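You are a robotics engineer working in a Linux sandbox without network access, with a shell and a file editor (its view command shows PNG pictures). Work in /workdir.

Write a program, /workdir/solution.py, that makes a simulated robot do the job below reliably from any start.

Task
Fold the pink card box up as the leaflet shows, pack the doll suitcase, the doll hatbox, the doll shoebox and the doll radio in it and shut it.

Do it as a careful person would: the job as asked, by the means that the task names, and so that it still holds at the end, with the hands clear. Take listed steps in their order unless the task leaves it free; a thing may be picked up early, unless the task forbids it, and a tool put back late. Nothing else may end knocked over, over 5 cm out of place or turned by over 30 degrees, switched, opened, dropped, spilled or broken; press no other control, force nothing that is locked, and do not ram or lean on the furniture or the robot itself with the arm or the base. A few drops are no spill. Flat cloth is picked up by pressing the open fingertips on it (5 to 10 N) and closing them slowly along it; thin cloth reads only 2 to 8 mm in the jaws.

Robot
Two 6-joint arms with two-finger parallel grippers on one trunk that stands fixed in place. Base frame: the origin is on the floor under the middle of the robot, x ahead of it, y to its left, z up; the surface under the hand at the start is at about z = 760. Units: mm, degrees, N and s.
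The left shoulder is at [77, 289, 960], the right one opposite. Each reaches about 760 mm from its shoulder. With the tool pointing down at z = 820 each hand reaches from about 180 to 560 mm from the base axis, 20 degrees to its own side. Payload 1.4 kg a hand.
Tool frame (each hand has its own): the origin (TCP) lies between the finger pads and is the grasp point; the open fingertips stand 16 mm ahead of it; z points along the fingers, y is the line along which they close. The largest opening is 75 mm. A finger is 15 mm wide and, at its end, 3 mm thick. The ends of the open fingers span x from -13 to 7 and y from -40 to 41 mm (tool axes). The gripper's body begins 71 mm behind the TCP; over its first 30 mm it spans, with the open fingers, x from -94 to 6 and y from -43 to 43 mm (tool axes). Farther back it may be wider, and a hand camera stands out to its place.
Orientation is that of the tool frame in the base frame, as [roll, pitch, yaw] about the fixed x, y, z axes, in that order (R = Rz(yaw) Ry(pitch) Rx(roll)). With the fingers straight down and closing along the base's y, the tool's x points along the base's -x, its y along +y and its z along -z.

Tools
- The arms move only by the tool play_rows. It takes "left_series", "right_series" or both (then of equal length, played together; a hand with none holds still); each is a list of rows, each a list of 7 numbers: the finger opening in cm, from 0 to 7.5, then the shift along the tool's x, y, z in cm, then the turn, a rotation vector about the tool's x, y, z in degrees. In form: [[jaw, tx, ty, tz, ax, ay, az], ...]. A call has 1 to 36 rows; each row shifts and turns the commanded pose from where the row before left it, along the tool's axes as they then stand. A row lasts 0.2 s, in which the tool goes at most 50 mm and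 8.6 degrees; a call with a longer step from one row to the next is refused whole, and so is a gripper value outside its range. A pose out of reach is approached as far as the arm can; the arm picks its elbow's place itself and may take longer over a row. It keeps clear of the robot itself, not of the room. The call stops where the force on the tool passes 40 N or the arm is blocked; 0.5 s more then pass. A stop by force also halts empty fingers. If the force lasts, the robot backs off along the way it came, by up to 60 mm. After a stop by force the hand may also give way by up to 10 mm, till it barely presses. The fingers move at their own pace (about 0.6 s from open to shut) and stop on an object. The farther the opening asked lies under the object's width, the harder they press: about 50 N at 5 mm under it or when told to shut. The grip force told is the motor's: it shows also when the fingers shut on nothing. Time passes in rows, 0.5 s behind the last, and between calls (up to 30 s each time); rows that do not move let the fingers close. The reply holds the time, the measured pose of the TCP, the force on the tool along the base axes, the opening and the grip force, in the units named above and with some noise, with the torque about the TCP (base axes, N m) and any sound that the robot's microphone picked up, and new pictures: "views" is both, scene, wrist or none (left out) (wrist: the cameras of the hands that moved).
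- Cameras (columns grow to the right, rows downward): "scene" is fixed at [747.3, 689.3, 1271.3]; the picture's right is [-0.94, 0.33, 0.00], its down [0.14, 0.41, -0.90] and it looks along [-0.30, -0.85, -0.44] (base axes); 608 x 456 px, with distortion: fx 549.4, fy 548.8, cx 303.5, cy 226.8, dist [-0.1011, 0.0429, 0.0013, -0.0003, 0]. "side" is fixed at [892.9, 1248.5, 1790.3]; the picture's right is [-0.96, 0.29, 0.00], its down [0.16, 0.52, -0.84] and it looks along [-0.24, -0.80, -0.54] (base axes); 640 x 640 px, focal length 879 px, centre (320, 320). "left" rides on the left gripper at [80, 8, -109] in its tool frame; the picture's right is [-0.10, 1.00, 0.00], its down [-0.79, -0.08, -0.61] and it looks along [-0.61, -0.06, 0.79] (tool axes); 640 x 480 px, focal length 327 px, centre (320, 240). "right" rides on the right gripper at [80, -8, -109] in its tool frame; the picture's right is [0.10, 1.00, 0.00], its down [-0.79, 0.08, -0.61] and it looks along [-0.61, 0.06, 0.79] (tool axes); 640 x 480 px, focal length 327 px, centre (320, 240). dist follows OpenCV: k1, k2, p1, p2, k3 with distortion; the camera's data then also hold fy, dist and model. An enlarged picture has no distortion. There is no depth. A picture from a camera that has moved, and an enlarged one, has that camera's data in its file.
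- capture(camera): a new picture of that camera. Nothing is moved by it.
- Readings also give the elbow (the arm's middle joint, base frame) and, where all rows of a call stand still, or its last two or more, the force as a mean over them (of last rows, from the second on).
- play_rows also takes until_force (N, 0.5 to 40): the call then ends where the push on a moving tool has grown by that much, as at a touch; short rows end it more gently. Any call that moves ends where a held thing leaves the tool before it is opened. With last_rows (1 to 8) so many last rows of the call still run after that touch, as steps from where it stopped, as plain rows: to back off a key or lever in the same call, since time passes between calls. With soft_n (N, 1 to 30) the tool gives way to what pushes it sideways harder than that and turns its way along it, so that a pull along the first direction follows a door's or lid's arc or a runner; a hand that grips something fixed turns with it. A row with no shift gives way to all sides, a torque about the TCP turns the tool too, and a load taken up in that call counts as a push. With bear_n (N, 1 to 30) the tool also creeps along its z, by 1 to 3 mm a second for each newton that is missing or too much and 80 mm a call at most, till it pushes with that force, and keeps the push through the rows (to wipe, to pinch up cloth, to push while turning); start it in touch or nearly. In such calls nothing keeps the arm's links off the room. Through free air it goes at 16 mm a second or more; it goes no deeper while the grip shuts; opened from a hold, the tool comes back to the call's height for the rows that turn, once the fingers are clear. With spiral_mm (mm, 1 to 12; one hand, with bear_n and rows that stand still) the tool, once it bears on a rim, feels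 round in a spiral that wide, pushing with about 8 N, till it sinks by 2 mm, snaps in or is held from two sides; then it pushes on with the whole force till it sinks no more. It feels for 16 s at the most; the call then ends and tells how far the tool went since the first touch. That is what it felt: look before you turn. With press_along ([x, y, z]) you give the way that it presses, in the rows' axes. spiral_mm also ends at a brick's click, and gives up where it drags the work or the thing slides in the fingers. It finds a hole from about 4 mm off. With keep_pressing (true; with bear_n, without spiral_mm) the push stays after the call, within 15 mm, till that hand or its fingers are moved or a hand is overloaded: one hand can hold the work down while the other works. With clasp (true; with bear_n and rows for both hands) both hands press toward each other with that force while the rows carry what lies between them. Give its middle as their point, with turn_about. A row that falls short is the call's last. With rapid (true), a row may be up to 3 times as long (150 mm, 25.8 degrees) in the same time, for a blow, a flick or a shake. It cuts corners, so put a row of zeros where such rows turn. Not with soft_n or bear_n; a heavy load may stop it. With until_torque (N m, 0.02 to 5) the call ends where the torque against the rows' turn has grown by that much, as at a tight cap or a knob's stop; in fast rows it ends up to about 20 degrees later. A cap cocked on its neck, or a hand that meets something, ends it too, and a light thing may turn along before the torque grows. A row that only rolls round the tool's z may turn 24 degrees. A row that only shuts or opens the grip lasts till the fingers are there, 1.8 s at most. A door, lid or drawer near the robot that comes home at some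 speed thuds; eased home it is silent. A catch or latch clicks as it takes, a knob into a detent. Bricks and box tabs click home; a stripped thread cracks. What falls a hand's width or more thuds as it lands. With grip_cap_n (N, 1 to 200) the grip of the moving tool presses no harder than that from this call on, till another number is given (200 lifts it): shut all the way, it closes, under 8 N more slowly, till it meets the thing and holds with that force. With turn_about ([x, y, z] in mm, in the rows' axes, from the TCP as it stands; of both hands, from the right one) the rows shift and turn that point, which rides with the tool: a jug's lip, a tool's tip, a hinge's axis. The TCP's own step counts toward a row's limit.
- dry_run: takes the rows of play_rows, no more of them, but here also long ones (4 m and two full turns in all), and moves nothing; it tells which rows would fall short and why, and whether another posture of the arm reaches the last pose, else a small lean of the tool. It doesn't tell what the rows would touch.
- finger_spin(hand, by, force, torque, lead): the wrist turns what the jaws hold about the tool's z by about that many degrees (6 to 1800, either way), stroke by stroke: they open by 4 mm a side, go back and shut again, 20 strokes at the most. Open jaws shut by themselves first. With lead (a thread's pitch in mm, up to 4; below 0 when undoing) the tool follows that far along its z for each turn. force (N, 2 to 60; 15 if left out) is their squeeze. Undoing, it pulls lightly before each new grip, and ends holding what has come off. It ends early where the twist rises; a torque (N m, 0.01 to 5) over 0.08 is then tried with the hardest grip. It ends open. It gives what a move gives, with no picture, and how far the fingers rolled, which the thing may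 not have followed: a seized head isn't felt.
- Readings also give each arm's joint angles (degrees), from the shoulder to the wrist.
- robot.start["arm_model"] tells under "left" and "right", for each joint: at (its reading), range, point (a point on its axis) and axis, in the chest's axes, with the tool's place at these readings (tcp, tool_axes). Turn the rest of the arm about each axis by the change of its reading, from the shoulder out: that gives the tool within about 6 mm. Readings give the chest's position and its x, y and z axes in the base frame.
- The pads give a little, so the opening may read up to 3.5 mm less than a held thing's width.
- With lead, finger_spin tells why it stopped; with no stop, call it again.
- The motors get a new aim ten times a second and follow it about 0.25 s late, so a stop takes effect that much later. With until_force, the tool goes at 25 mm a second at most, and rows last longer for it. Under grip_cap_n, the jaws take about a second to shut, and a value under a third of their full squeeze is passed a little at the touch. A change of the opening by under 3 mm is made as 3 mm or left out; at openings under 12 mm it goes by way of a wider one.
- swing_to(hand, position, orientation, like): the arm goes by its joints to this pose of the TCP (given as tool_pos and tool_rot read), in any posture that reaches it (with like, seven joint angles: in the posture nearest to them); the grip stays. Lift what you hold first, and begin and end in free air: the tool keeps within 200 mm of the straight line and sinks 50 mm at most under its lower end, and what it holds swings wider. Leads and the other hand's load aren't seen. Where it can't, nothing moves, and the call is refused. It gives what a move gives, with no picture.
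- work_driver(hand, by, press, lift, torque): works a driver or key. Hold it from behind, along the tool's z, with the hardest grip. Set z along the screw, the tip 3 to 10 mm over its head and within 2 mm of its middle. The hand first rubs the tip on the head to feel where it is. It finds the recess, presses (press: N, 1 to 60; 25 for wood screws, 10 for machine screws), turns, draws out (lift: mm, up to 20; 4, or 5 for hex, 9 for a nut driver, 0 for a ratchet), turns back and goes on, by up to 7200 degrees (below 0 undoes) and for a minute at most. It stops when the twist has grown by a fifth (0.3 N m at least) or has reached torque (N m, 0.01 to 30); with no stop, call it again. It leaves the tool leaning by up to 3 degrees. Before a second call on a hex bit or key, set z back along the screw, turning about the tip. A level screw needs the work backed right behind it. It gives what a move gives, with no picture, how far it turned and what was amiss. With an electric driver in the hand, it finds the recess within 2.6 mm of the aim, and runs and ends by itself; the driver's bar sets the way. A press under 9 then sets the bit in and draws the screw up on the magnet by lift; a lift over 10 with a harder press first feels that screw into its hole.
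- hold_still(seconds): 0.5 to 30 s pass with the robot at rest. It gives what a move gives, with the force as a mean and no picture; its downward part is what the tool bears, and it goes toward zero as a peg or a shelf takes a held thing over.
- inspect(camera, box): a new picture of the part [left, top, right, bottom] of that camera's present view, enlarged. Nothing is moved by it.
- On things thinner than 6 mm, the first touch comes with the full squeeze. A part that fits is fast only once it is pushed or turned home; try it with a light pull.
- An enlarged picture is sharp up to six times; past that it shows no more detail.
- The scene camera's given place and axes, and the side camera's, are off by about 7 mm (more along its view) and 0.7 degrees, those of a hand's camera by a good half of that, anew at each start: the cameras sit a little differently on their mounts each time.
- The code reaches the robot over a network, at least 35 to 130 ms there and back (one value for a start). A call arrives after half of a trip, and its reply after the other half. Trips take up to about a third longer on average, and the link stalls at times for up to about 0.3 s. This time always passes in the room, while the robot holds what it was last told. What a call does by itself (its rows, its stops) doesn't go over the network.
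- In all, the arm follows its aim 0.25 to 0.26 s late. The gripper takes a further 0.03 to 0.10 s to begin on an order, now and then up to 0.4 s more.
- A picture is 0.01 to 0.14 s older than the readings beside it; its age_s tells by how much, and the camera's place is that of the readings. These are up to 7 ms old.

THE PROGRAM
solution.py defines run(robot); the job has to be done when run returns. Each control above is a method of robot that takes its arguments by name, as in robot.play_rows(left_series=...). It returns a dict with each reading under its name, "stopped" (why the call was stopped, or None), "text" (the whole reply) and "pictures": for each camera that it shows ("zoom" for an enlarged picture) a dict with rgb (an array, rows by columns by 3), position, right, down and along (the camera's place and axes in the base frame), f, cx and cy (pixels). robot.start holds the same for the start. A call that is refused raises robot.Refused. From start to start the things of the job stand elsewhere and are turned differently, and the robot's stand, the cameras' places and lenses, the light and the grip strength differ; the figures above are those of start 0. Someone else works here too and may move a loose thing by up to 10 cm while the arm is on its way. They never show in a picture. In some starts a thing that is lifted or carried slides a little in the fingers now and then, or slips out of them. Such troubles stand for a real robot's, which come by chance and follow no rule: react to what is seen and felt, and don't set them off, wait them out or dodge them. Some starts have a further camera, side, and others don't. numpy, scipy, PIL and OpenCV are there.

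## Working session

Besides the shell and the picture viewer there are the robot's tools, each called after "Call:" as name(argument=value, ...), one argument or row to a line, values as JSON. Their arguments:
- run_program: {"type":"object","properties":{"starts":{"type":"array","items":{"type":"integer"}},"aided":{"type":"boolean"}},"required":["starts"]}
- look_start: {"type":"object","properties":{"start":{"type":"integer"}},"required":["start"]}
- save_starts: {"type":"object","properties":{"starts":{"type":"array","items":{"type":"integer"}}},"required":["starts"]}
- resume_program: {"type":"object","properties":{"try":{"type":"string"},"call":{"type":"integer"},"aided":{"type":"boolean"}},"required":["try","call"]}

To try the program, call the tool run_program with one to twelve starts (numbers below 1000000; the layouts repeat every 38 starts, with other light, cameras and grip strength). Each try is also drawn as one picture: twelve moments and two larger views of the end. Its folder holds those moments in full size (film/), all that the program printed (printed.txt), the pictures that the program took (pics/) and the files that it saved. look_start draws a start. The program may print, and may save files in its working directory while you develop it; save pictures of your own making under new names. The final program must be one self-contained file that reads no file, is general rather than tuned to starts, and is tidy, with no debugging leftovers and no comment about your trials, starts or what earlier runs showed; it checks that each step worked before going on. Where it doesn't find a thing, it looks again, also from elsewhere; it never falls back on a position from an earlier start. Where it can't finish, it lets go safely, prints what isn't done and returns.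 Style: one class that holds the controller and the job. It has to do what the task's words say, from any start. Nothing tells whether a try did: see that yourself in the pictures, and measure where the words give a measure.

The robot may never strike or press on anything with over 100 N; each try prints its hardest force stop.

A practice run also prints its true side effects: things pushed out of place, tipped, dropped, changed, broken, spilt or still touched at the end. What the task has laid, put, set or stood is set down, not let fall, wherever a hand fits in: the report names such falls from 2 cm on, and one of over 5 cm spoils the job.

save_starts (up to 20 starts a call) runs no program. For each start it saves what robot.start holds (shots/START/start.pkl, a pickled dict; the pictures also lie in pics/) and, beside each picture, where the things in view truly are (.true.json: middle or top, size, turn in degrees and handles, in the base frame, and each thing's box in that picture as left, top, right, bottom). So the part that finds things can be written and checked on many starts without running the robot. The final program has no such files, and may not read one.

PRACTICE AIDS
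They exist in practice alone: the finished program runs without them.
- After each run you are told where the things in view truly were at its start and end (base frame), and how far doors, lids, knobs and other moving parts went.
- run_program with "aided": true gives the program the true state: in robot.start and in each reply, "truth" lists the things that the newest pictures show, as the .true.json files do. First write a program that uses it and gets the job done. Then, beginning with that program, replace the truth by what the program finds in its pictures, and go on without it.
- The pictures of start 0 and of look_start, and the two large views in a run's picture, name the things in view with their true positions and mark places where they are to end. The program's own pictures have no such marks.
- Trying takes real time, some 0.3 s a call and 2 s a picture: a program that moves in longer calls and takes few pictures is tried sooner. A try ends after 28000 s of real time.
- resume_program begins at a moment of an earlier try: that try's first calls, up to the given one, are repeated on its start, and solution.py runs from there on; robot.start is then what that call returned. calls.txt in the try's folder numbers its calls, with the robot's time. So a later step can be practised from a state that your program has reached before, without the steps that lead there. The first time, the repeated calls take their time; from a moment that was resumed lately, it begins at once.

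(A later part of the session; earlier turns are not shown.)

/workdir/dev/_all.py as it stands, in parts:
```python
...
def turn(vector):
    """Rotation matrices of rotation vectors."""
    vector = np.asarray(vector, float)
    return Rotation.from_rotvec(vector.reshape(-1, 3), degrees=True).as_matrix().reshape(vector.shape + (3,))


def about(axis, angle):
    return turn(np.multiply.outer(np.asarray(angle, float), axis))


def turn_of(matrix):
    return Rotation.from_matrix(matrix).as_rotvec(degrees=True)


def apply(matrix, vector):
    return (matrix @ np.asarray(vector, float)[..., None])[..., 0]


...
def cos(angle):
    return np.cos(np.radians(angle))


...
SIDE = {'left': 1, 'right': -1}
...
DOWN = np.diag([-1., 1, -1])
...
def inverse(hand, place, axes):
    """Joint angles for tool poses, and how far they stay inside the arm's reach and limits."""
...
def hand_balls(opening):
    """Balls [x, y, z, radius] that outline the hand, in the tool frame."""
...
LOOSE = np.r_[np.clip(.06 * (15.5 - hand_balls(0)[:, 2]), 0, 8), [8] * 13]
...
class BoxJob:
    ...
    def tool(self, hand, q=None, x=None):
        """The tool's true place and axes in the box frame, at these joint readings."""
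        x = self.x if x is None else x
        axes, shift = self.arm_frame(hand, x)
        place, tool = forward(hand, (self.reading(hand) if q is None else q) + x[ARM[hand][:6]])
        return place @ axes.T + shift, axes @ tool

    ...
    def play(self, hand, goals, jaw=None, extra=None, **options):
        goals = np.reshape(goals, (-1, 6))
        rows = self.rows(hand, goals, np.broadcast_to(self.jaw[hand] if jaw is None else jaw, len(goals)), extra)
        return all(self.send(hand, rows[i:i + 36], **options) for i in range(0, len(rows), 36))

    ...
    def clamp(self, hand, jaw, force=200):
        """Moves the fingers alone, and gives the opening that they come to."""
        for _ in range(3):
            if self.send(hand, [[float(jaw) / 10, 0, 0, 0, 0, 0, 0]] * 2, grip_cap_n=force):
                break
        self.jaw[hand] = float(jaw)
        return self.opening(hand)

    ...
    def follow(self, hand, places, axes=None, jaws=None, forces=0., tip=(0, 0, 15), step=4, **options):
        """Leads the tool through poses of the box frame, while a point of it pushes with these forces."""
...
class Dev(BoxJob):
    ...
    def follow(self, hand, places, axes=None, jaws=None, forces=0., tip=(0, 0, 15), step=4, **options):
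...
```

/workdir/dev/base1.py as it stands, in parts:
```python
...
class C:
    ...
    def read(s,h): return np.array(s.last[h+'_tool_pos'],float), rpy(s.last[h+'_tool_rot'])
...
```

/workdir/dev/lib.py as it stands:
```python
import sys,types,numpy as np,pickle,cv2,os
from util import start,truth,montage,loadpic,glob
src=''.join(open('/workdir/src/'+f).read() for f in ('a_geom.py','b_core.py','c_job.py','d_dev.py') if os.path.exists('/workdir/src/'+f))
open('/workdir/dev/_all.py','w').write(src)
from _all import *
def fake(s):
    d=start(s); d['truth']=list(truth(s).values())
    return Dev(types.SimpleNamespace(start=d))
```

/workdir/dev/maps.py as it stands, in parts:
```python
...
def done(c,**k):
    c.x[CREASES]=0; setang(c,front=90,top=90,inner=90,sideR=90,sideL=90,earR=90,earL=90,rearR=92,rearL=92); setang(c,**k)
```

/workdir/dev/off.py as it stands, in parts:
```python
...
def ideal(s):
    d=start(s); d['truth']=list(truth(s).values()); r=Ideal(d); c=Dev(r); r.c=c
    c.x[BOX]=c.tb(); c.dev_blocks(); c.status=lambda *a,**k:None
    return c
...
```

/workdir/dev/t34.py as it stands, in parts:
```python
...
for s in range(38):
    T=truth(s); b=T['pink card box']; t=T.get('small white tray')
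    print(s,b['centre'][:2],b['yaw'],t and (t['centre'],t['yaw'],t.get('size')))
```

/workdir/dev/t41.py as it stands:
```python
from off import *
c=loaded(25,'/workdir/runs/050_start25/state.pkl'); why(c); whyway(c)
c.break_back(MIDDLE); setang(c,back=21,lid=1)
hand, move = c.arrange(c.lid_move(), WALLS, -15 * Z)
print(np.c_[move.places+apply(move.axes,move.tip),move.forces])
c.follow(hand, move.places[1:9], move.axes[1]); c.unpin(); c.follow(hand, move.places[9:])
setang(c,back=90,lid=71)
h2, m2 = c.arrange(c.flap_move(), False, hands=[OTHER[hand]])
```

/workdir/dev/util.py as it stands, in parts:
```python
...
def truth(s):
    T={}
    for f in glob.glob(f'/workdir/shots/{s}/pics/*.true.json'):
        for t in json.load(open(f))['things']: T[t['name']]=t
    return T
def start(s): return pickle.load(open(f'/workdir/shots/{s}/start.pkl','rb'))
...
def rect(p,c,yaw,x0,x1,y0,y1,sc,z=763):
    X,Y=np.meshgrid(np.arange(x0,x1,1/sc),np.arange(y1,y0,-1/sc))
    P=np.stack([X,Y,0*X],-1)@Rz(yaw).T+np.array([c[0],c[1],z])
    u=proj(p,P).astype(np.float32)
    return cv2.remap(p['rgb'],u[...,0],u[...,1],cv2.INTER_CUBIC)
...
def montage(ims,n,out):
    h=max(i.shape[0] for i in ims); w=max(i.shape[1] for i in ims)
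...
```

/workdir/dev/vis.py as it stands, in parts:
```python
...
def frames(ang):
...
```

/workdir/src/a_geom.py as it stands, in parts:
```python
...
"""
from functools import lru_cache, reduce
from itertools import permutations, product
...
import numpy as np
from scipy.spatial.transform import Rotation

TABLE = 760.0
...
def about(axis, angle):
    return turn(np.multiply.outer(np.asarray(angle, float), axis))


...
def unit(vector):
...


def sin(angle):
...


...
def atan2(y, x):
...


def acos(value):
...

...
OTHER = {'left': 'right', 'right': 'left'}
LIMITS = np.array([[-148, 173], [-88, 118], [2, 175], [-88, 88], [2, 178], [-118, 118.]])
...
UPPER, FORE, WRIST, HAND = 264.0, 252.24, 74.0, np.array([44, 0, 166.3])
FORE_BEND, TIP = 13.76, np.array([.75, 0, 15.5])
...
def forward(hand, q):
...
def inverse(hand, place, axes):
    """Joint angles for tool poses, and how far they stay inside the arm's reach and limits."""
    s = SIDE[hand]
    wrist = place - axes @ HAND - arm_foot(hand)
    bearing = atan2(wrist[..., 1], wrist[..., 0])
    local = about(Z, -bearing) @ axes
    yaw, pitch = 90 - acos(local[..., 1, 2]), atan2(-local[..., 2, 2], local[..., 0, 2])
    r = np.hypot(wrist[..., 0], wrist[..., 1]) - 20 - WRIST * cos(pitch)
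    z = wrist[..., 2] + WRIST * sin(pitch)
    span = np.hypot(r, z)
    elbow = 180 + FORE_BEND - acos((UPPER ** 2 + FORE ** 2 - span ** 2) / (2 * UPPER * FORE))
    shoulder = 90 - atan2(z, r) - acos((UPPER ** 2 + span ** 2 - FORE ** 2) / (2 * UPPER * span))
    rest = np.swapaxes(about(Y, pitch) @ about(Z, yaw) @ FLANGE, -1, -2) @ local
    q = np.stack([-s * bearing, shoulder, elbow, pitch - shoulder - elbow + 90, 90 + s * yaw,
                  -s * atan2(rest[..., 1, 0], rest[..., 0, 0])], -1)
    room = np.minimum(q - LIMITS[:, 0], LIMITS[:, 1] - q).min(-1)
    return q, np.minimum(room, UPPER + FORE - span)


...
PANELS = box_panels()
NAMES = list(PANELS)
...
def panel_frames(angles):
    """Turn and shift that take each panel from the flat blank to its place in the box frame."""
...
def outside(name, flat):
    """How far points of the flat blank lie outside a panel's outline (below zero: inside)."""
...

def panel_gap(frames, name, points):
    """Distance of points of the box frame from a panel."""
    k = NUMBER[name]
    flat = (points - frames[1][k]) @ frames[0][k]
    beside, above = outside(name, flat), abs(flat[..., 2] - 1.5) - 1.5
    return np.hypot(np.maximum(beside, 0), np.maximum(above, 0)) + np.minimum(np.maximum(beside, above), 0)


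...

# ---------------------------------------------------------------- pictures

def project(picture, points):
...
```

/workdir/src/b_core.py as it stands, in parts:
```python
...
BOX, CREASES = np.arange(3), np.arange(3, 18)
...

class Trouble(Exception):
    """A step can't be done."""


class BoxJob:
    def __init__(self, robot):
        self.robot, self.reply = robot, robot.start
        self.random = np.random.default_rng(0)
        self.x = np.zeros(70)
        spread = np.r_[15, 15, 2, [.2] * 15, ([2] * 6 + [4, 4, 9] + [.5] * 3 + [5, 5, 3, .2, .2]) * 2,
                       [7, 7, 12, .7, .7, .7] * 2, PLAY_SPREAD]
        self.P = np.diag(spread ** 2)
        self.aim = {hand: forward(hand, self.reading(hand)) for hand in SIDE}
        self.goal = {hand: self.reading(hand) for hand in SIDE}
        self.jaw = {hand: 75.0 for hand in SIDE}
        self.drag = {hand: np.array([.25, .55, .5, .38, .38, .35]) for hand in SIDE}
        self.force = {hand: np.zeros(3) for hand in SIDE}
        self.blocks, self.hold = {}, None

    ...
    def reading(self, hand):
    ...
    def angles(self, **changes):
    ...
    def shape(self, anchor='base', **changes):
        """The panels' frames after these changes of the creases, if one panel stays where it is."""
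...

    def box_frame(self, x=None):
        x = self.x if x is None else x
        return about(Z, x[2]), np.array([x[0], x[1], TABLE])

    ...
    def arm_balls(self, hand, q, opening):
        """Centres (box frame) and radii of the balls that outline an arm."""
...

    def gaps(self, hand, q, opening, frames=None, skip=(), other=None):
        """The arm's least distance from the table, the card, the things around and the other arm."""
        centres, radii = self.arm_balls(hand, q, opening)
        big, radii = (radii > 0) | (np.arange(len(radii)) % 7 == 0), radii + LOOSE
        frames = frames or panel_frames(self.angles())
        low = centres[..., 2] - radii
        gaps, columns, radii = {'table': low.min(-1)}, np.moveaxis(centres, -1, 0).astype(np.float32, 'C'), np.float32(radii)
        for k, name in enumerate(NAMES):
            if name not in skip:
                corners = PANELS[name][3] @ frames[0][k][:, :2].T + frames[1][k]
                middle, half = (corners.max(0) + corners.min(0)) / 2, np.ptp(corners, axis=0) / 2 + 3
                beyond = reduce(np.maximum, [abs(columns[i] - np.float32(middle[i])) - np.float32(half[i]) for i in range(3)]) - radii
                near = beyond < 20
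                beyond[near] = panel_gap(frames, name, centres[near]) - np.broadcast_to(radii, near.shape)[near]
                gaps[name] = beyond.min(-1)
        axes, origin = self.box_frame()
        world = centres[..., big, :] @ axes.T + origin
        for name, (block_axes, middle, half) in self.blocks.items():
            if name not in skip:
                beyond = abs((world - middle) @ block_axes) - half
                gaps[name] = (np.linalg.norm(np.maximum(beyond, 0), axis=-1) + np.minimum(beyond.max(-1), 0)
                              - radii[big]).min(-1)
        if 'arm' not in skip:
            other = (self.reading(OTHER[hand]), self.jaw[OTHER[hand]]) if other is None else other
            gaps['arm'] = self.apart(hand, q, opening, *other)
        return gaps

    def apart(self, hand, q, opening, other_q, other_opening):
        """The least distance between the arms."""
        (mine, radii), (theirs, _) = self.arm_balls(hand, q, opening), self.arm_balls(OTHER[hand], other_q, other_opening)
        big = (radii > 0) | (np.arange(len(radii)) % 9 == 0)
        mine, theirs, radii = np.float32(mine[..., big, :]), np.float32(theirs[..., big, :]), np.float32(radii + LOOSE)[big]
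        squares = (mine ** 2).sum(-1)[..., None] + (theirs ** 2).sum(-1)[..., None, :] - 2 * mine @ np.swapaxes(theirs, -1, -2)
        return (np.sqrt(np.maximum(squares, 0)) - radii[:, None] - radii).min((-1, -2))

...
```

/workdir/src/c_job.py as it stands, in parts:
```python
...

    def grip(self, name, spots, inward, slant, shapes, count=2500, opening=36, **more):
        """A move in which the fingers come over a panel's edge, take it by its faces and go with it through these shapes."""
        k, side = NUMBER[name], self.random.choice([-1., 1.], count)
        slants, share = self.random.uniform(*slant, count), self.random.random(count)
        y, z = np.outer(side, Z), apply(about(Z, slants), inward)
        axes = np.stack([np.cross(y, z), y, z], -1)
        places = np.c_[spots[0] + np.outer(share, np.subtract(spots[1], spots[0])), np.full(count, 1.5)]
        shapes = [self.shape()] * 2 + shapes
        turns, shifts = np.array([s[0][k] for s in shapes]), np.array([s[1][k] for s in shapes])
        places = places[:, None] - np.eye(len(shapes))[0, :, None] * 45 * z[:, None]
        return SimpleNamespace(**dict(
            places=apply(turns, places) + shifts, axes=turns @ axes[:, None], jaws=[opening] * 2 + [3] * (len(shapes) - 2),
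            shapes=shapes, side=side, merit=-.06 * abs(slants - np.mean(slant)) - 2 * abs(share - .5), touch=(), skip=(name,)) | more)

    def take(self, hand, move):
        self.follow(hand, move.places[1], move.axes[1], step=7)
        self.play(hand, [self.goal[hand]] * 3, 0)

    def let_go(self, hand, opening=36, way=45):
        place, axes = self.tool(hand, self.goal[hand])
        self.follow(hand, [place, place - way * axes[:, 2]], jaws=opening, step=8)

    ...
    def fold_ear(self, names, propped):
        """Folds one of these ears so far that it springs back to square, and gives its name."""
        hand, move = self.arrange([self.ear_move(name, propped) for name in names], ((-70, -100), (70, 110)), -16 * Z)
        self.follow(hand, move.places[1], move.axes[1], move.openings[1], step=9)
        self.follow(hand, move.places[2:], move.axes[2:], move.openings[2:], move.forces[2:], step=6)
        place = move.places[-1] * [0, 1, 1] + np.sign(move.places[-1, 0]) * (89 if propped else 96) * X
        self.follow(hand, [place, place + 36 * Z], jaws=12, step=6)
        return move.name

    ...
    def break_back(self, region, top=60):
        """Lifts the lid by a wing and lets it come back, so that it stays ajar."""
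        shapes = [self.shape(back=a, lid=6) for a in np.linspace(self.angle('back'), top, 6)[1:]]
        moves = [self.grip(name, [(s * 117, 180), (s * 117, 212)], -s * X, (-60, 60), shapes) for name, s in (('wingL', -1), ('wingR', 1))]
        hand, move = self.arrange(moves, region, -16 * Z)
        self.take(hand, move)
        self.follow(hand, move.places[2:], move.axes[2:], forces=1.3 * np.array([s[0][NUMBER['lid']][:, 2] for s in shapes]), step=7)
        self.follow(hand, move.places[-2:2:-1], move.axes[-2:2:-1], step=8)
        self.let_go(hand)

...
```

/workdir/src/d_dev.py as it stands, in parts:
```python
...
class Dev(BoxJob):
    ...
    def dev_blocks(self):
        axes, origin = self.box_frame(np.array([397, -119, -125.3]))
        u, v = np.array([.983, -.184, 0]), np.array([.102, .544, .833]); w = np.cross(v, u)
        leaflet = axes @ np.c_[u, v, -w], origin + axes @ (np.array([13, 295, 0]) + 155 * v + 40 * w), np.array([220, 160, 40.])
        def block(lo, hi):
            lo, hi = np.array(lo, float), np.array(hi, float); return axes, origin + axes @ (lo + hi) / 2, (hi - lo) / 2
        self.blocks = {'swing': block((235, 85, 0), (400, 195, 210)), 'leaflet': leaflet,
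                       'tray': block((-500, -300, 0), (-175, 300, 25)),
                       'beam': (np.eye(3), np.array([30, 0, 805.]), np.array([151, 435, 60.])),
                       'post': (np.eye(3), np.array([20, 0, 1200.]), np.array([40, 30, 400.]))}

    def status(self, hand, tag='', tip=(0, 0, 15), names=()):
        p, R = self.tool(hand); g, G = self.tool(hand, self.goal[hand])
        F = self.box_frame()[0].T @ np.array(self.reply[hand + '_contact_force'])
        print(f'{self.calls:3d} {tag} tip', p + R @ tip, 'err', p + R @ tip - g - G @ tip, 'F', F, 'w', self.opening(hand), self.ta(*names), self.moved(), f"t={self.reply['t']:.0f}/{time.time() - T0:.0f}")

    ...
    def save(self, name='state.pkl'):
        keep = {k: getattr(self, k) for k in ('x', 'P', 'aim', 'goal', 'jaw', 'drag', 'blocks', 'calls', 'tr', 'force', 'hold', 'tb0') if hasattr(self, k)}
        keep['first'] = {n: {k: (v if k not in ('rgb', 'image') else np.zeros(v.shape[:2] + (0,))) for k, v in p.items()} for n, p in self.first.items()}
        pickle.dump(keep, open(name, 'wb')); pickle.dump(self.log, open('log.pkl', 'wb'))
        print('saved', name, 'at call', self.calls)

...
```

```bash
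cd /workdir/src; python - <<'EOF'
s=open('c_job.py').read()
s=s.replace("def grip(self, name, spots, inward, slant, shapes, count=2500, opening=36, **more):","def grip(self, name, spots, inward, slant, shapes, count=2500, opening=36, pivot=0, **more):")
s=s.replace('''take it by its faces and go with it through these shapes."""''','''take it by its faces and go with it through these shapes.
        The panel may do up to a share of its turning as a pivot between the pads."""''')
s=s.replace('''        return SimpleNamespace(**dict(
            places=apply(turns, places) + shifts, axes=turns @ axes[:, None],''','''        slip = pivot * self.random.random(count)
        swings = turn(np.multiply.outer(-slip, turn_of(turns @ turns[0].T))) @ turns if pivot else turns
        return SimpleNamespace(**dict(
            places=apply(turns, places) + shifts, axes=swings @ axes[:, None],''')
s=s.replace("- 2 * abs(share - .5), touch","- 2 * abs(share - .5) - 3 * slip, touch")
s=s.replace('''    def take(self, hand, move):
        self.follow(hand, move.places[1], move.axes[1], step=7)
        self.play(hand, [self.goal[hand]] * 3, 0)

    def let_go(self, hand, opening=36, way=45):
        place, axes = self.tool(hand, self.goal[hand])
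''','''    def take(self, hand, move, force=200):
        self.follow(hand, move.places[1], move.axes[1], step=7)
        return self.clamp(hand, 0, force)

    def let_go(self, hand, opening=36, way=45):
        place, axes = self.tool(hand, self.goal[hand])
        self.clamp(hand, opening)
''')
s=s.replace("self.follow(hand, [place, place - way * axes[:, 2]], jaws=opening, step=8)","self.follow(hand, place - way * axes[:, 2], step=8)")
s=s.replace("(-60, 60), shapes) for name, s in (('wingL'","(-50, 50), shapes, pivot=1) for name, s in (('wingL'")
s=s.replace('''-16 * Z)
        self.take(hand, move)
        self.follow(hand, move.places[2:], move.axes[2:], forces=1.3''','''-16 * Z)
        self.take(hand, move, 12)
        self.follow(hand, move.places[2:], move.axes[2:], forces=1.5''')
open('c_job.py','w').write(s)
EOF
cd ../dev; python t41.py | cut -c1-250
```

```text
  opt left 0 reach 22 / 2500 best []
     key 0 {'beam': (-15.4, 0.0)}
     key 1 {'beam': (8.4, 0.36)}
     key 2 {'flap': (7.0, 0.41)}
     key 3 {'flap': (-1.5, 0.0)}
     key 4 {'flap': (-1.4, 0.0)}
     key 5 {'flap': (-2.6, 0.0)}
     key 6 {'lid': (2.6, 0.05), 'flap': (-4.5, 0.0)}
  opt right 24 reach 617 / 2500 best [1.4]
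  opt left 0 reach 45 / 2500 best []
     key 3 {'flap': (3.8, 0.04)}
     key 4 {'flap': (-1.4, 0.0)}
     key 5 {'flap': (-1.3, 0.0)}
     key 6 {'lid': (8.0, 0.38), 'flap': (-3.7, 0.0)}
  opt right 0 reach 559 / 2500 best []
     key 1 {'flap': (29.2, 0.48)}
     key 2 {'flap': (21.4, 0.3)}
     key 3 {'flap': (21.4, 0.17)}
     key 4 {'lid': (15.2, 0.48), 'flap': (12.7, 0.08)}
     key 5 {'lid': (15.3, 0.43), 'flap': (5.0, 0.03)}
     key 6 {'lid': (15.0, 0.35), 'flap': (-0.4, 0.0)}
  opt left 0 reach 49 / 2500 best []
     key 1 {'back': (10.9, 0.16), 'lid': (-20.5, 0.0), 'flap': (0.3, 0.0), 'wingR': (48.9, 0.37)}
     key 2 {'back': (18.7, 0.37), 'lid': (-1.2, 0.0), 'flap': (10.8, 0.02), 'wingR': (48.9, 0.43)}
     key 3 {'lid': (13.0, 0.16), 'flap': (21.4, 0.14)}
     key 4 {'lid': (22.0, 0.45)}Traceback (most recent call last):
  File "/workdir/dev/t41.py", line 3, in <module>
    c.break_back(MIDDLE); setang(c,back=21,lid=1)
    ~~~~~~~~~~~~^^^^^^^^
  File "/workdir/dev/_all.py", line 1145, in break_back
    hand, move = self.arrange(moves, region, -16 * Z)
                 ~~~~~~~~~~~~^^^^^^^^^^^^^^^^^^^^^^^^
  File "/workdir/dev/_all.py", line 1301, in arrange
    t = time.time(); r = super().arrange(move, *a, **k); h, m = r
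                         ~~~~~~~~~~~~~~~^^^^^^^^^^^^^^^
  File "/workdir/dev/_all.py", line 851, in arrange
    raise Trouble('no pose of the arms reaches the place')
_all.Trouble: no pose of the arms reaches the place
```

```bash
cd /workdir/dev; cat util.py | head -40; cat > t42.py <<'EOF'
from off import *
SZ={'suitcase':(60,48),'hatbox':(44,44),'shoebox':(50,30),'radio':(52,30)}
t=truth(25); print(t['doll suitcase']); print(t.get('small white tray')); print(list(t))
rng=np.random.default_rng(0)
for s in range(38):
    t=truth(s); out=[]
    for n,sz in SZ.items():
        it=t['doll '+n]; c=np.array(it['centre'],float); N=6000
        k=rng.integers(4,size=N); yaw=it['yaw']+90*k if n!='hatbox' else rng.uniform(0,360,N)
        lean=rng.uniform(-55,55,N); side=rng.uniform(-6,6,N)
        R=about(Z,yaw)@about(X,side)@about(Y,lean)@DOWN
        half=np.where(k%2,sz[1],sz[0])/2-10 if n!='hatbox' else 0*lean
        P=c+apply(about(Z,yaw),np.outer(rng.uniform(-1,1,N)*half,X))+8*Z*cos(lean)[:,None]
        b=hand_balls(75); low=((b[:,:3]@np.swapaxes(R,1,2))[...,2]-b[:,3]-LOOSE[:len(b)]*.5).min(1)+P[:,2]-760
        best={}
        for h in SIDE:
            room=np.minimum(inverse(h,P,R)[1],inverse(h,P+25*Z,R)[1]); ok=(room>3)&(low>4)
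            best[h]=abs(lean[ok]).min() if ok.any() else 99
        out.append(f"{best['left']:2.0f}/{best['right']:2.0f} d{np.linalg.norm(c[:2]-[60,300]):.0f}/{np.linalg.norm(c[:2]-[60,-300]):.0f}")
    print(s,' | '.join(out))
EOF
python t42.py
```

```text
import json,glob,pickle,numpy as np,cv2
from PIL import Image
def truth(s):
    T={}
    for f in glob.glob(f'/workdir/shots/{s}/pics/*.true.json'):
        for t in json.load(open(f))['things']: T[t['name']]=t
    return T
def start(s): return pickle.load(open(f'/workdir/shots/{s}/start.pkl','rb'))
def Rz(a):
    a=np.radians(a); return np.array([[np.cos(a),-np.sin(a),0],[np.sin(a),np.cos(a),0],[0,0,1]])
def proj(p,P):
    R=np.array([p['right'],p['down'],p['along']],float)
    q=(np.asarray(P,float)-np.array(p['position']))@R.T
    x=q[...,0]/q[...,2]; y=q[...,1]/q[...,2]
    if 'dist' in p:
        k1,k2,p1,p2,k3=p['dist']; r2=x*x+y*y; g=1+k1*r2+k2*r2*r2+k3*r2**3
        x,y=x*g+2*p1*x*y+p2*(r2+2*x*x), y*g+p1*(r2+2*y*y)+2*p2*x*y
    u=np.stack([p['f']*x+p['cx'],p.get('fy',p['f'])*y+p['cy']],-1)
    u[q[...,2]<=0]=-1e4
    return u
def rect(p,c,yaw,x0,x1,y0,y1,sc,z=763):
    X,Y=np.meshgrid(np.arange(x0,x1,1/sc),np.arange(y1,y0,-1/sc))
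    P=np.stack([X,Y,0*X],-1)@Rz(yaw).T+np.array([c[0],c[1],z])
    u=proj(p,P).astype(np.float32)
    return cv2.remap(p['rgb'],u[...,0],u[...,1],cv2.INTER_CUBIC)
def loadpic(path):
    p=json.load(open(path[:-4]+'.json')); p['rgb']=np.array(Image.open(path).convert('RGB')); return p
def montage(ims,n,out):
    h=max(i.shape[0] for i in ims); w=max(i.shape[1] for i in ims)
    W=np.zeros((h*((len(ims)+n-1)//n),w*n,3),np.uint8)
    for k,i in enumerate(ims): W[(k//n)*h:(k//n)*h+i.shape[0],(k%n)*w:(k%n)*w+i.shape[1]]=i
    Image.fromarray(W).save(out)
{'name': 'doll suitcase', 'centre': [655.0, 205.0, 773.0], 'size': [60.0, 48.0, 18.0], 'yaw': 163.0, 'tilt': 0, 'foot_top_z': [764.0, 782.0], 'box': [308, 305, 342, 338]}
{'name': 'small white tray', 'centre': [597.0, 180.0, 765.0], 'size': [200.0, 180.0, 10.0], 'yaw': 159.0, 'tilt': 0, 'foot_top_z': [760.0, 770.0], 'box': [249, 231, 384, 343]}
['pink card box', 'doll suitcase', 'pink card box inside', 'doll hatbox', 'doll shoebox', 'doll radio', 'pink card box inner wall', 'pink card box wall top', 'pink card box front wall', 'pink card box right front ear', 'pink card box right side', 'pink card box left front ear', 'pink card box left side', 'pink card box back wall', 'pink card box right back ear', 'small white tray']
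0 99/99 d590/604 | 99/99 d641/696 |  7/99 d520/614 | 99/99 d579/705
1 99/99 d621/657 |  0/99 d534/637 | 99/99 d597/575 |  0/99 d507/555
2 99/99 d640/607 | 10/99 d563/610 | 99/ 0 d600/522 |  0/ 1 d517/528
3  0/12 d457/547 |  0/99 d470/636 |  0/12 d372/535 |  0/99 d391/626
4  0/99 d522/707 |  0/99 d486/616 | 99/99 d598/718 | 99/99 d563/627
5  0/14 d392/547 |  0/99 d476/610 |  0/99 d365/618 |  0/99 d455/672
6  0/ 0 d468/500 |  9/ 0 d557/511 |  0/99 d496/586 | 99/99 d581/592
7  0/ 0 d520/535 |  1/99 d541/625 |  0/ 0 d435/528 |  0/99 d466/619
8 99/ 8 d585/529 | 99/99 d574/605 |  0/ 0 d500/486 |  1/99 d492/571
9  0/99 d506/714 |  0/99 d457/622 | 99/99 d575/711 |  0/99 d528/618
10  0/99 d485/615 |  0/99 d440/666 |  0/99 d416/544 |  0/99 d365/605
11  0/ 0 d499/509 |  0/99 d523/600 |  0/ 0 d416/508 |  0/99 d448/600
12 99/99 d612/797 |  9/99 d552/705 | 99/99 d674/794 | 99/99 d617/701
13  0/99 d515/641 |  0/99 d426/622 |  0/99 d499/557 |  0/99 d408/540
14  0/99 d494/690 |  0/99 d488/607 | 99/99 d578/725 | 99/99 d570/644
15 99/99 d600/773 | 17/99 d564/683 | 99/99 d676/793 | 99/99 d641/705
16  0/99 d478/724 |  0/99 d398/645 |  0/99 d519/683 |  0/99 d445/602
17  0/99 d539/574 |  0/99 d517/644 |  0/ 0 d456/522 |  0/99 d436/602
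18 99/99 d608/700 |  0/99 d516/649 | 99/99 d612/631 |  0/99 d521/578
19 10/99 d553/626 | 99/99 d640/645 | 99/99 d593/712 | 99/99 d673/725
20  0/ 8 d425/526 |  0/99 d497/604 |  0/99 d375/582 |  0/99 d457/652
21  0/99 d448/584 |  0/ 0 d437/493 |  0/99 d532/599 |  0/ 0 d519/510
22 99/99 d604/696 | 99/99 d692/728 | 99/99 d640/780 | 99/99 d723/805
23  0/99 d444/628 |  0/ 0 d430/537 |  0/99 d527/644 |  0/99 d512/556
24 99/ 5 d575/564 | 99/99 d654/645 |  0/99 d536/615 | 99/99 d622/688
25 99/99 d603/780 |  0/99 d513/738 | 99/99 d591/706 |  0/99 d500/663
26  2/99 d554/615 | 99/99 d607/707 |  0/99 d484/629 | 99/99 d548/719
27  0/ 5 d418/520 |  0/99 d492/594 |  0/99 d372/581 |  0/99 d456/645
28  0/11 d478/553 | 12/99 d570/586 |  0/99 d493/637 | 99/99 d583/662
29  0/14 d348/570 |  0/ 0 d423/535 |  0/99 d412/646 |  0/99 d475/612
30 99/99 d618/777 | 99/99 d577/687 | 99/99 d692/794 | 99/99 d652/704
31 99/99 d610/672 |  0/99 d525/657 | 99/99 d582/588 |  0/99 d493/575
32 99/99 d569/801 |  0/99 d504/711 | 99/99 d627/792 | 99/99 d566/700
33  0/99 d446/659 |  0/29 d458/581 |  0/99 d532/702 |  2/99 d538/627
34 10/99 d540/744 |  0/99 d469/656 | 99/99 d593/721 | 99/99 d526/631
35 99/99 d604/663 |  0/99 d521/588 | 99/99 d639/616 | 99/ 0 d560/538
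36  0/99 d394/599 |  0/10 d304/566 |  0/ 0 d410/521 |  0/ 0 d322/487
37  0/99 d436/615 |  0/ 0 d440/529 |  0/99 d522/645 |  0/99 d521/562
```

```bash
cd /workdir/dev; python - <<'EOF'
s=open('t42.py').read()
s=s.replace("        best={}","        fl=(b[:,:3]@np.swapaxes(R,1,2))[:,(b[:,3]==0)&(b[:,2]>-1),2].min(1)+P[:,2]-760; P[:,2]+=7-fl; low+=7-fl\n        best={}").replace("print(t['doll suitcase']); print(t.get('small white tray')); print(list(t))","")
open('t42.py','w').write(s)
EOF
python t42.py | grep -E "99/99|[2-5][0-9]/99|99/[2-5]"
```

```text
0 14/25 d590/604 | 38/99 d641/696 |  1/28 d520/614 | 22/99 d579/705
4  0/99 d522/707 |  0/31 d486/616 | 23/99 d598/718 | 16/30 d563/627
9  0/99 d506/714 |  0/33 d457/622 | 21/99 d575/711 |  0/30 d528/618
11  0/ 0 d499/509 |  0/26 d523/600 |  0/ 0 d416/508 |  0/26 d448/600
12 33/99 d612/797 |  0/99 d552/705 | 99/99 d674/794 | 33/99 d617/701
13  0/37 d515/641 |  0/33 d426/622 |  0/17 d499/557 |  0/ 0 d408/540
14  0/49 d494/690 |  0/30 d488/607 | 22/99 d578/725 | 20/42 d570/644
15 26/99 d600/773 |  1/48 d564/683 | 99/99 d676/793 | 37/99 d641/705
18 26/99 d608/700 |  0/40 d516/649 | 28/36 d612/631 |  0/22 d521/578
19  0/32 d553/626 | 37/39 d640/645 | 27/99 d593/712 | 46/99 d673/725
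22 26/99 d604/696 | 99/99 d692/728 | 38/99 d640/780 | 99/99 d723/805
24 19/ 0 d575/564 | 41/39 d654/645 |  0/33 d536/615 | 34/99 d622/688
25 25/99 d603/780 |  0/99 d513/738 | 23/99 d591/706 |  0/47 d500/663
26  0/27 d554/615 | 29/99 d607/707 |  0/33 d484/629 | 10/99 d548/719
30 30/99 d618/777 | 16/99 d577/687 | 99/99 d692/794 | 40/99 d652/704
32 17/99 d569/801 |  0/99 d504/711 | 34/99 d627/792 |  8/99 d566/700
34  7/99 d540/744 |  0/41 d469/656 | 25/99 d593/721 |  2/33 d526/631
```

```bash
cd /workdir/src; cp c_job.py ../dev/c_job_old5.py; cp b_core.py ../dev/b_core_old5.py; python - <<'EOF'
s=open('a_geom.py').read()
s=s.replace("from functools import","from copy import copy\nfrom functools import")
old=s[s.index("    bearing = atan2(wrist[..., 1]"):s.index("    room = np.minimum(q - LIMITS[:, 0]")]
new='''    far = np.hypot(wrist[..., 0], wrist[..., 1])
    east, north = wrist[..., :1] / far[..., None], wrist[..., 1:2] / far[..., None]
    out, across, up = east * axes[..., 0, :] + north * axes[..., 1, :], east * axes[..., 1, :] - north * axes[..., 0, :], axes[..., 2, :]
    level = np.hypot(out[..., 2], up[..., 2]) + 1e-9
    ahead, down = out[..., 2] / level, -up[..., 2] / level
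    r, z = far - 20 - WRIST * ahead, wrist[..., 2] + WRIST * down
    span = np.hypot(r, z)
    elbow = 180 + FORE_BEND - acos((UPPER ** 2 + FORE ** 2 - span ** 2) / (2 * UPPER * FORE))
    shoulder = 90 - atan2(z, r) - acos((UPPER ** 2 + span ** 2 - FORE ** 2) / (2 * UPPER * span))
    roll = atan2(across[..., 0] / level, -down * out[..., 0] - ahead * up[..., 0])
    q = np.stack([-s * atan2(wrist[..., 1], wrist[..., 0]), shoulder, elbow, atan2(down, ahead) - shoulder - elbow + 90,
                  90 + s * atan2(across[..., 2], level), -s * roll], -1)
'''
s=s.replace(old,new)
s=s.replace('''    return turn(np.multiply.outer(np.asarray(angle, float), axis))''','''    """Rotation matrices of angles about one axis."""
    cross = np.cross(np.eye(3), axis)
    return np.eye(3) + np.multiply.outer(sin(angle), cross) + np.multiply.outer(1 - cos(angle), cross @ cross)''')
open('a_geom.py','w').write(s)
EOF
cd ../dev; cat > t43.py <<'EOF'
from off import *
import time
rng=np.random.default_rng(0); q=rng.uniform(LIMITS[:,0],LIMITS[:,1],(100000,6)); q[:,1]=rng.uniform(0,80,len(q)); q[:,2]=rng.uniform(20,100,len(q))
for h in SIDE:
    t=time.time(); p,R=forward(h,q); t1=time.time(); q2,room=inverse(h,p,R); print(t1-t,time.time()-t1,np.percentile(abs((q2-q+180)%360-180).max(1),[50,80,90,99]))
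print(abs(about(unit(np.array([1,2,3.])),40)-turn(40*unit(np.array([1,2,3.])))).max())
EOF
python t43.py; grep -n "about(" ../src/*.py | grep -v "about([XYZ]," | cut -c1-200
```

```text
0.14768147468566895 0.028145551681518555 [0. 0. 0. 0.]
0.10184121131896973 0.02739405632019043 [0. 0. 0. 0.]
1.1102230246251565e-16
../src/a_geom.py:25:def about(axis, angle):
../src/c_job.py:133:        axes = about(np.cross(Z, across), self.random.uniform(*lean, count)) @ about(across, pitches) @ \
```

```bash
cd /workdir/src; python - <<'EOF'
s=open('a_geom.py').read()
s=s.replace("from scipy.spatial","from scipy import ndimage\nfrom scipy.spatial")
s=s.replace('''def panel_gap(frames, name, points):''','''def card_samples(step=18):
    """Rows [panel, x, y] spread over the blank."""
    rows = []
    for k, (name, (*_, outline, _)) in enumerate(PANELS.items()):
        lines = [np.linspace(low, high, int((high - low) / step) + 2) for low, high in zip(outline.min(0), outline.max(0))]
        grid = np.array(list(product(*lines)))
        rows += [[k, *point] for point in (*grid[outside(name, grid) < .1], *outline)]
    return np.unique(rows, axis=0)


CARD = card_samples()


def card_points(frames):
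    k = CARD[:, 0].astype(int)
    return apply(frames[0][k], np.c_[CARD[:, 1:], 0 * k + 1.5]) + frames[1][k]


def tilted(frames, angle):
    """The panels' frames when the box rides on its front edge."""
    swing, edge = about(X, angle), -73 * Y
    return swing @ frames[0], (frames[1] - edge) @ swing.T + edge


def panel_gap(frames, name, points):''')
s=s.replace('''# ---------------------------------------------------------------- pictures
''','''# ---------------------------------------------------------------- the room

CELL, CORNER, CELLS = 5, np.array([0, -800, TABLE]), np.array([220, 290, 80])
GROUND = np.stack(np.meshgrid(*map(np.arange, CELLS[:2]), 0, indexing='ij'), -1)[:, :, 0] * CELL + CORNER
LEVELS = (0, 12, 25, 45, 70, 100, 140, 190, 250, 330)
BEAM = np.array([[-120, -435, 792], [178, 435, 862]])


def cells(points):
    """Indices of the room's grid for points of the base frame."""
    return tuple(np.clip((points[..., i] - CORNER[i]) / CELL + .5, 0, CELLS[i] - 1).astype(np.intp) for i in range(points.shape[-1]))


def inside(mask):
    """How far each cell of the ground lies inside a mask."""
    return CELL * cv2.distanceTransform(np.uint8(mask), cv2.DIST_L2, 5).clip(0, 200)


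def distance_field(heights):
    """Each cell's distance from the beam that carries the arms and from things of these heights on the table."""
    z = CELL * np.arange(CELLS[2], dtype=np.float32)
    beside = np.linalg.norm(GROUND[..., :2] - np.clip(GROUND[..., :2], *BEAM[:, :2]), axis=-1).astype(np.float32)
    squares = beside[..., None] ** 2 + np.float32(z - np.clip(z, *BEAM[:, 2] - TABLE)) ** 2
    for lower, upper in zip(LEVELS[:-1], LEVELS[1:]):
        squares = np.minimum(squares, inside(heights <= lower)[..., None] ** 2 + np.maximum(z - upper, 0) ** 2)
    return np.sqrt(squares)


def in_room(poses, points):
    """Where points of the box frame lie in the base frame, for each of many poses of the box."""
    places = np.tensordot(about(Z, poses[:, 2]), points, ([2], [-1]))
    return np.moveaxis(places, 1, -1) + np.c_[poses[:, :2], 0 * poses[:, 0] + TABLE].reshape(-1, *[1] * (points.ndim - 1), 3)


# ---------------------------------------------------------------- pictures
''')
open('a_geom.py','w').write(s)

s=open('b_core.py').read()
a=s.index("    def gaps(self, hand, q"); b=s.index("    def apart(self")
s=s[:a]+'''    def card_gaps(self, centres, radii, frames, skip):
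        """The least distance of balls from the table and from each panel."""
        gaps = {'table': (centres[..., 2] - radii).min(-1)}
        columns, radii = np.moveaxis(centres, -1, 0).astype(np.float32, 'C'), np.float32(radii)
        for k, name in enumerate(NAMES):
            if name not in skip:
                corners = PANELS[name][3] @ frames[0][k][:, :2].T + frames[1][k]
                middle, half = np.float32([(corners.max(0) + corners.min(0)) / 2, np.ptp(corners, axis=0) / 2 + 3])
                beyond = reduce(np.maximum, [abs(columns[i] - middle[i]) - half[i] for i in range(3)]) - radii
                near = beyond < 20
                beyond[near] = panel_gap(frames, name, centres[near]) - np.broadcast_to(radii, near.shape)[near]
                gaps[name] = beyond.min(-1)
        return gaps

    def gaps(self, hand, q, opening, frames=None, skip=(), other=None):
        """The arm's least distance from the table, the card, the things around and the other arm."""
        centres, radii = self.arm_balls(hand, q, opening)
        fingers, radii = radii == 0, radii + LOOSE
        gaps = self.card_gaps(centres, radii, frames or panel_frames(self.angles()), skip)
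        axes, origin = self.box_frame()
        world = centres @ axes.T + origin
        around = self.field[cells(world)] - radii
        gaps['room'] = around[..., ~fingers if 'low things' in skip else slice(None)].min(-1)
        for name, pose in self.items.items():
            if name not in skip:
                size = np.array(ITEMS[name][0])
                beyond = abs((world - [*pose[:2], TABLE + 4 + size[2] / 2]) @ about(Z, pose[2])) - size / 2
                gaps[name] = (reduce(np.maximum, np.moveaxis(beyond, -1, 0)) - radii).min(-1)
        if 'arm' not in skip:
            other = (self.reading(OTHER[hand]), self.jaw[OTHER[hand]]) if other is None else other
            gaps['arm'] = self.apart(hand, q, opening, *other)
        return gaps

'''+s[b:]
s=s.replace("        self.blocks, self.hold = {}, None","        self.field = self.table = self.hold = None\n        self.items = {}")
s=s.replace('''    def box_frame(self, x=None):''','''    def supposing(self, pose=None, **creases):
        """A stand-in for planning, in which the box has another pose or shape."""
        job = copy(self)
        job.x, job.hold = self.x.copy(), None
        job.x[CREASES], job.x[BOX] = self.angles(**creases), self.x[BOX] if pose is None else pose
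        return job

    def box_frame(self, x=None):''')
s=s.replace('''class Trouble(Exception):
    """A step can't be done."""
''','''ITEMS = {'suitcase': ((60, 48, 18), 180), 'hatbox': ((44, 44, 18), 275), 'shoebox': ((50, 30, 18), 48), 'radio': ((52, 30, 17), 0)}


class Trouble(Exception):
    """A step can't be done."""


class OutOfReach(Trouble):
    """A step can't be done where the box stands."""
''')
open('b_core.py','w').write(s)

s=open('d_dev.py').read()
a=s.index("        self.blocks = {'swing'"); b=s.index("    def status(")
s=s[:a]+'''        L = (GROUND - origin) @ axes; H = np.zeros(L.shape[:2])
        def put(lo, hi, h): H[(L[..., 0] > lo[0]) & (L[..., 0] < hi[0]) & (L[..., 1] > lo[1]) & (L[..., 1] < hi[1])] = h
        put((-500, -300), (-175, 300), 11); put((235, 85), (400, 195), 210)
        d = (L - [13, 295, 0]) @ np.array([.184, .983, 0]); e = (L - [13, 295, 0]) @ u
        m = (d > 0) & (d < 250) & (abs(e) < 220); H[m] = np.minimum(20 + 1.5 * d[m], 280)
        self.field = distance_field(H); self.table = inside(L[..., 1] > -235); self.items = {}

'''+s[b:]
s=s.replace("'drag', 'blocks', 'calls'","'drag', 'items', 'calls'")
open('d_dev.py','w').write(s)
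EOF
cat > ../dev/t44.py <<'EOF'
from off import *
import time
t=time.time(); c=ideal(25); print(time.time()-t, len(CARD))
p=start(25)['pictures']
from util import rect
im=[rect(p[n],(397,-119),-125.3,-600,600,-450,550,.7) for n in ('scene','side')]
montage(im,2,'/workdir/m1.png')
EOF
cd ../dev; python t44.py
```

```text
0.1701507568359375 630
```

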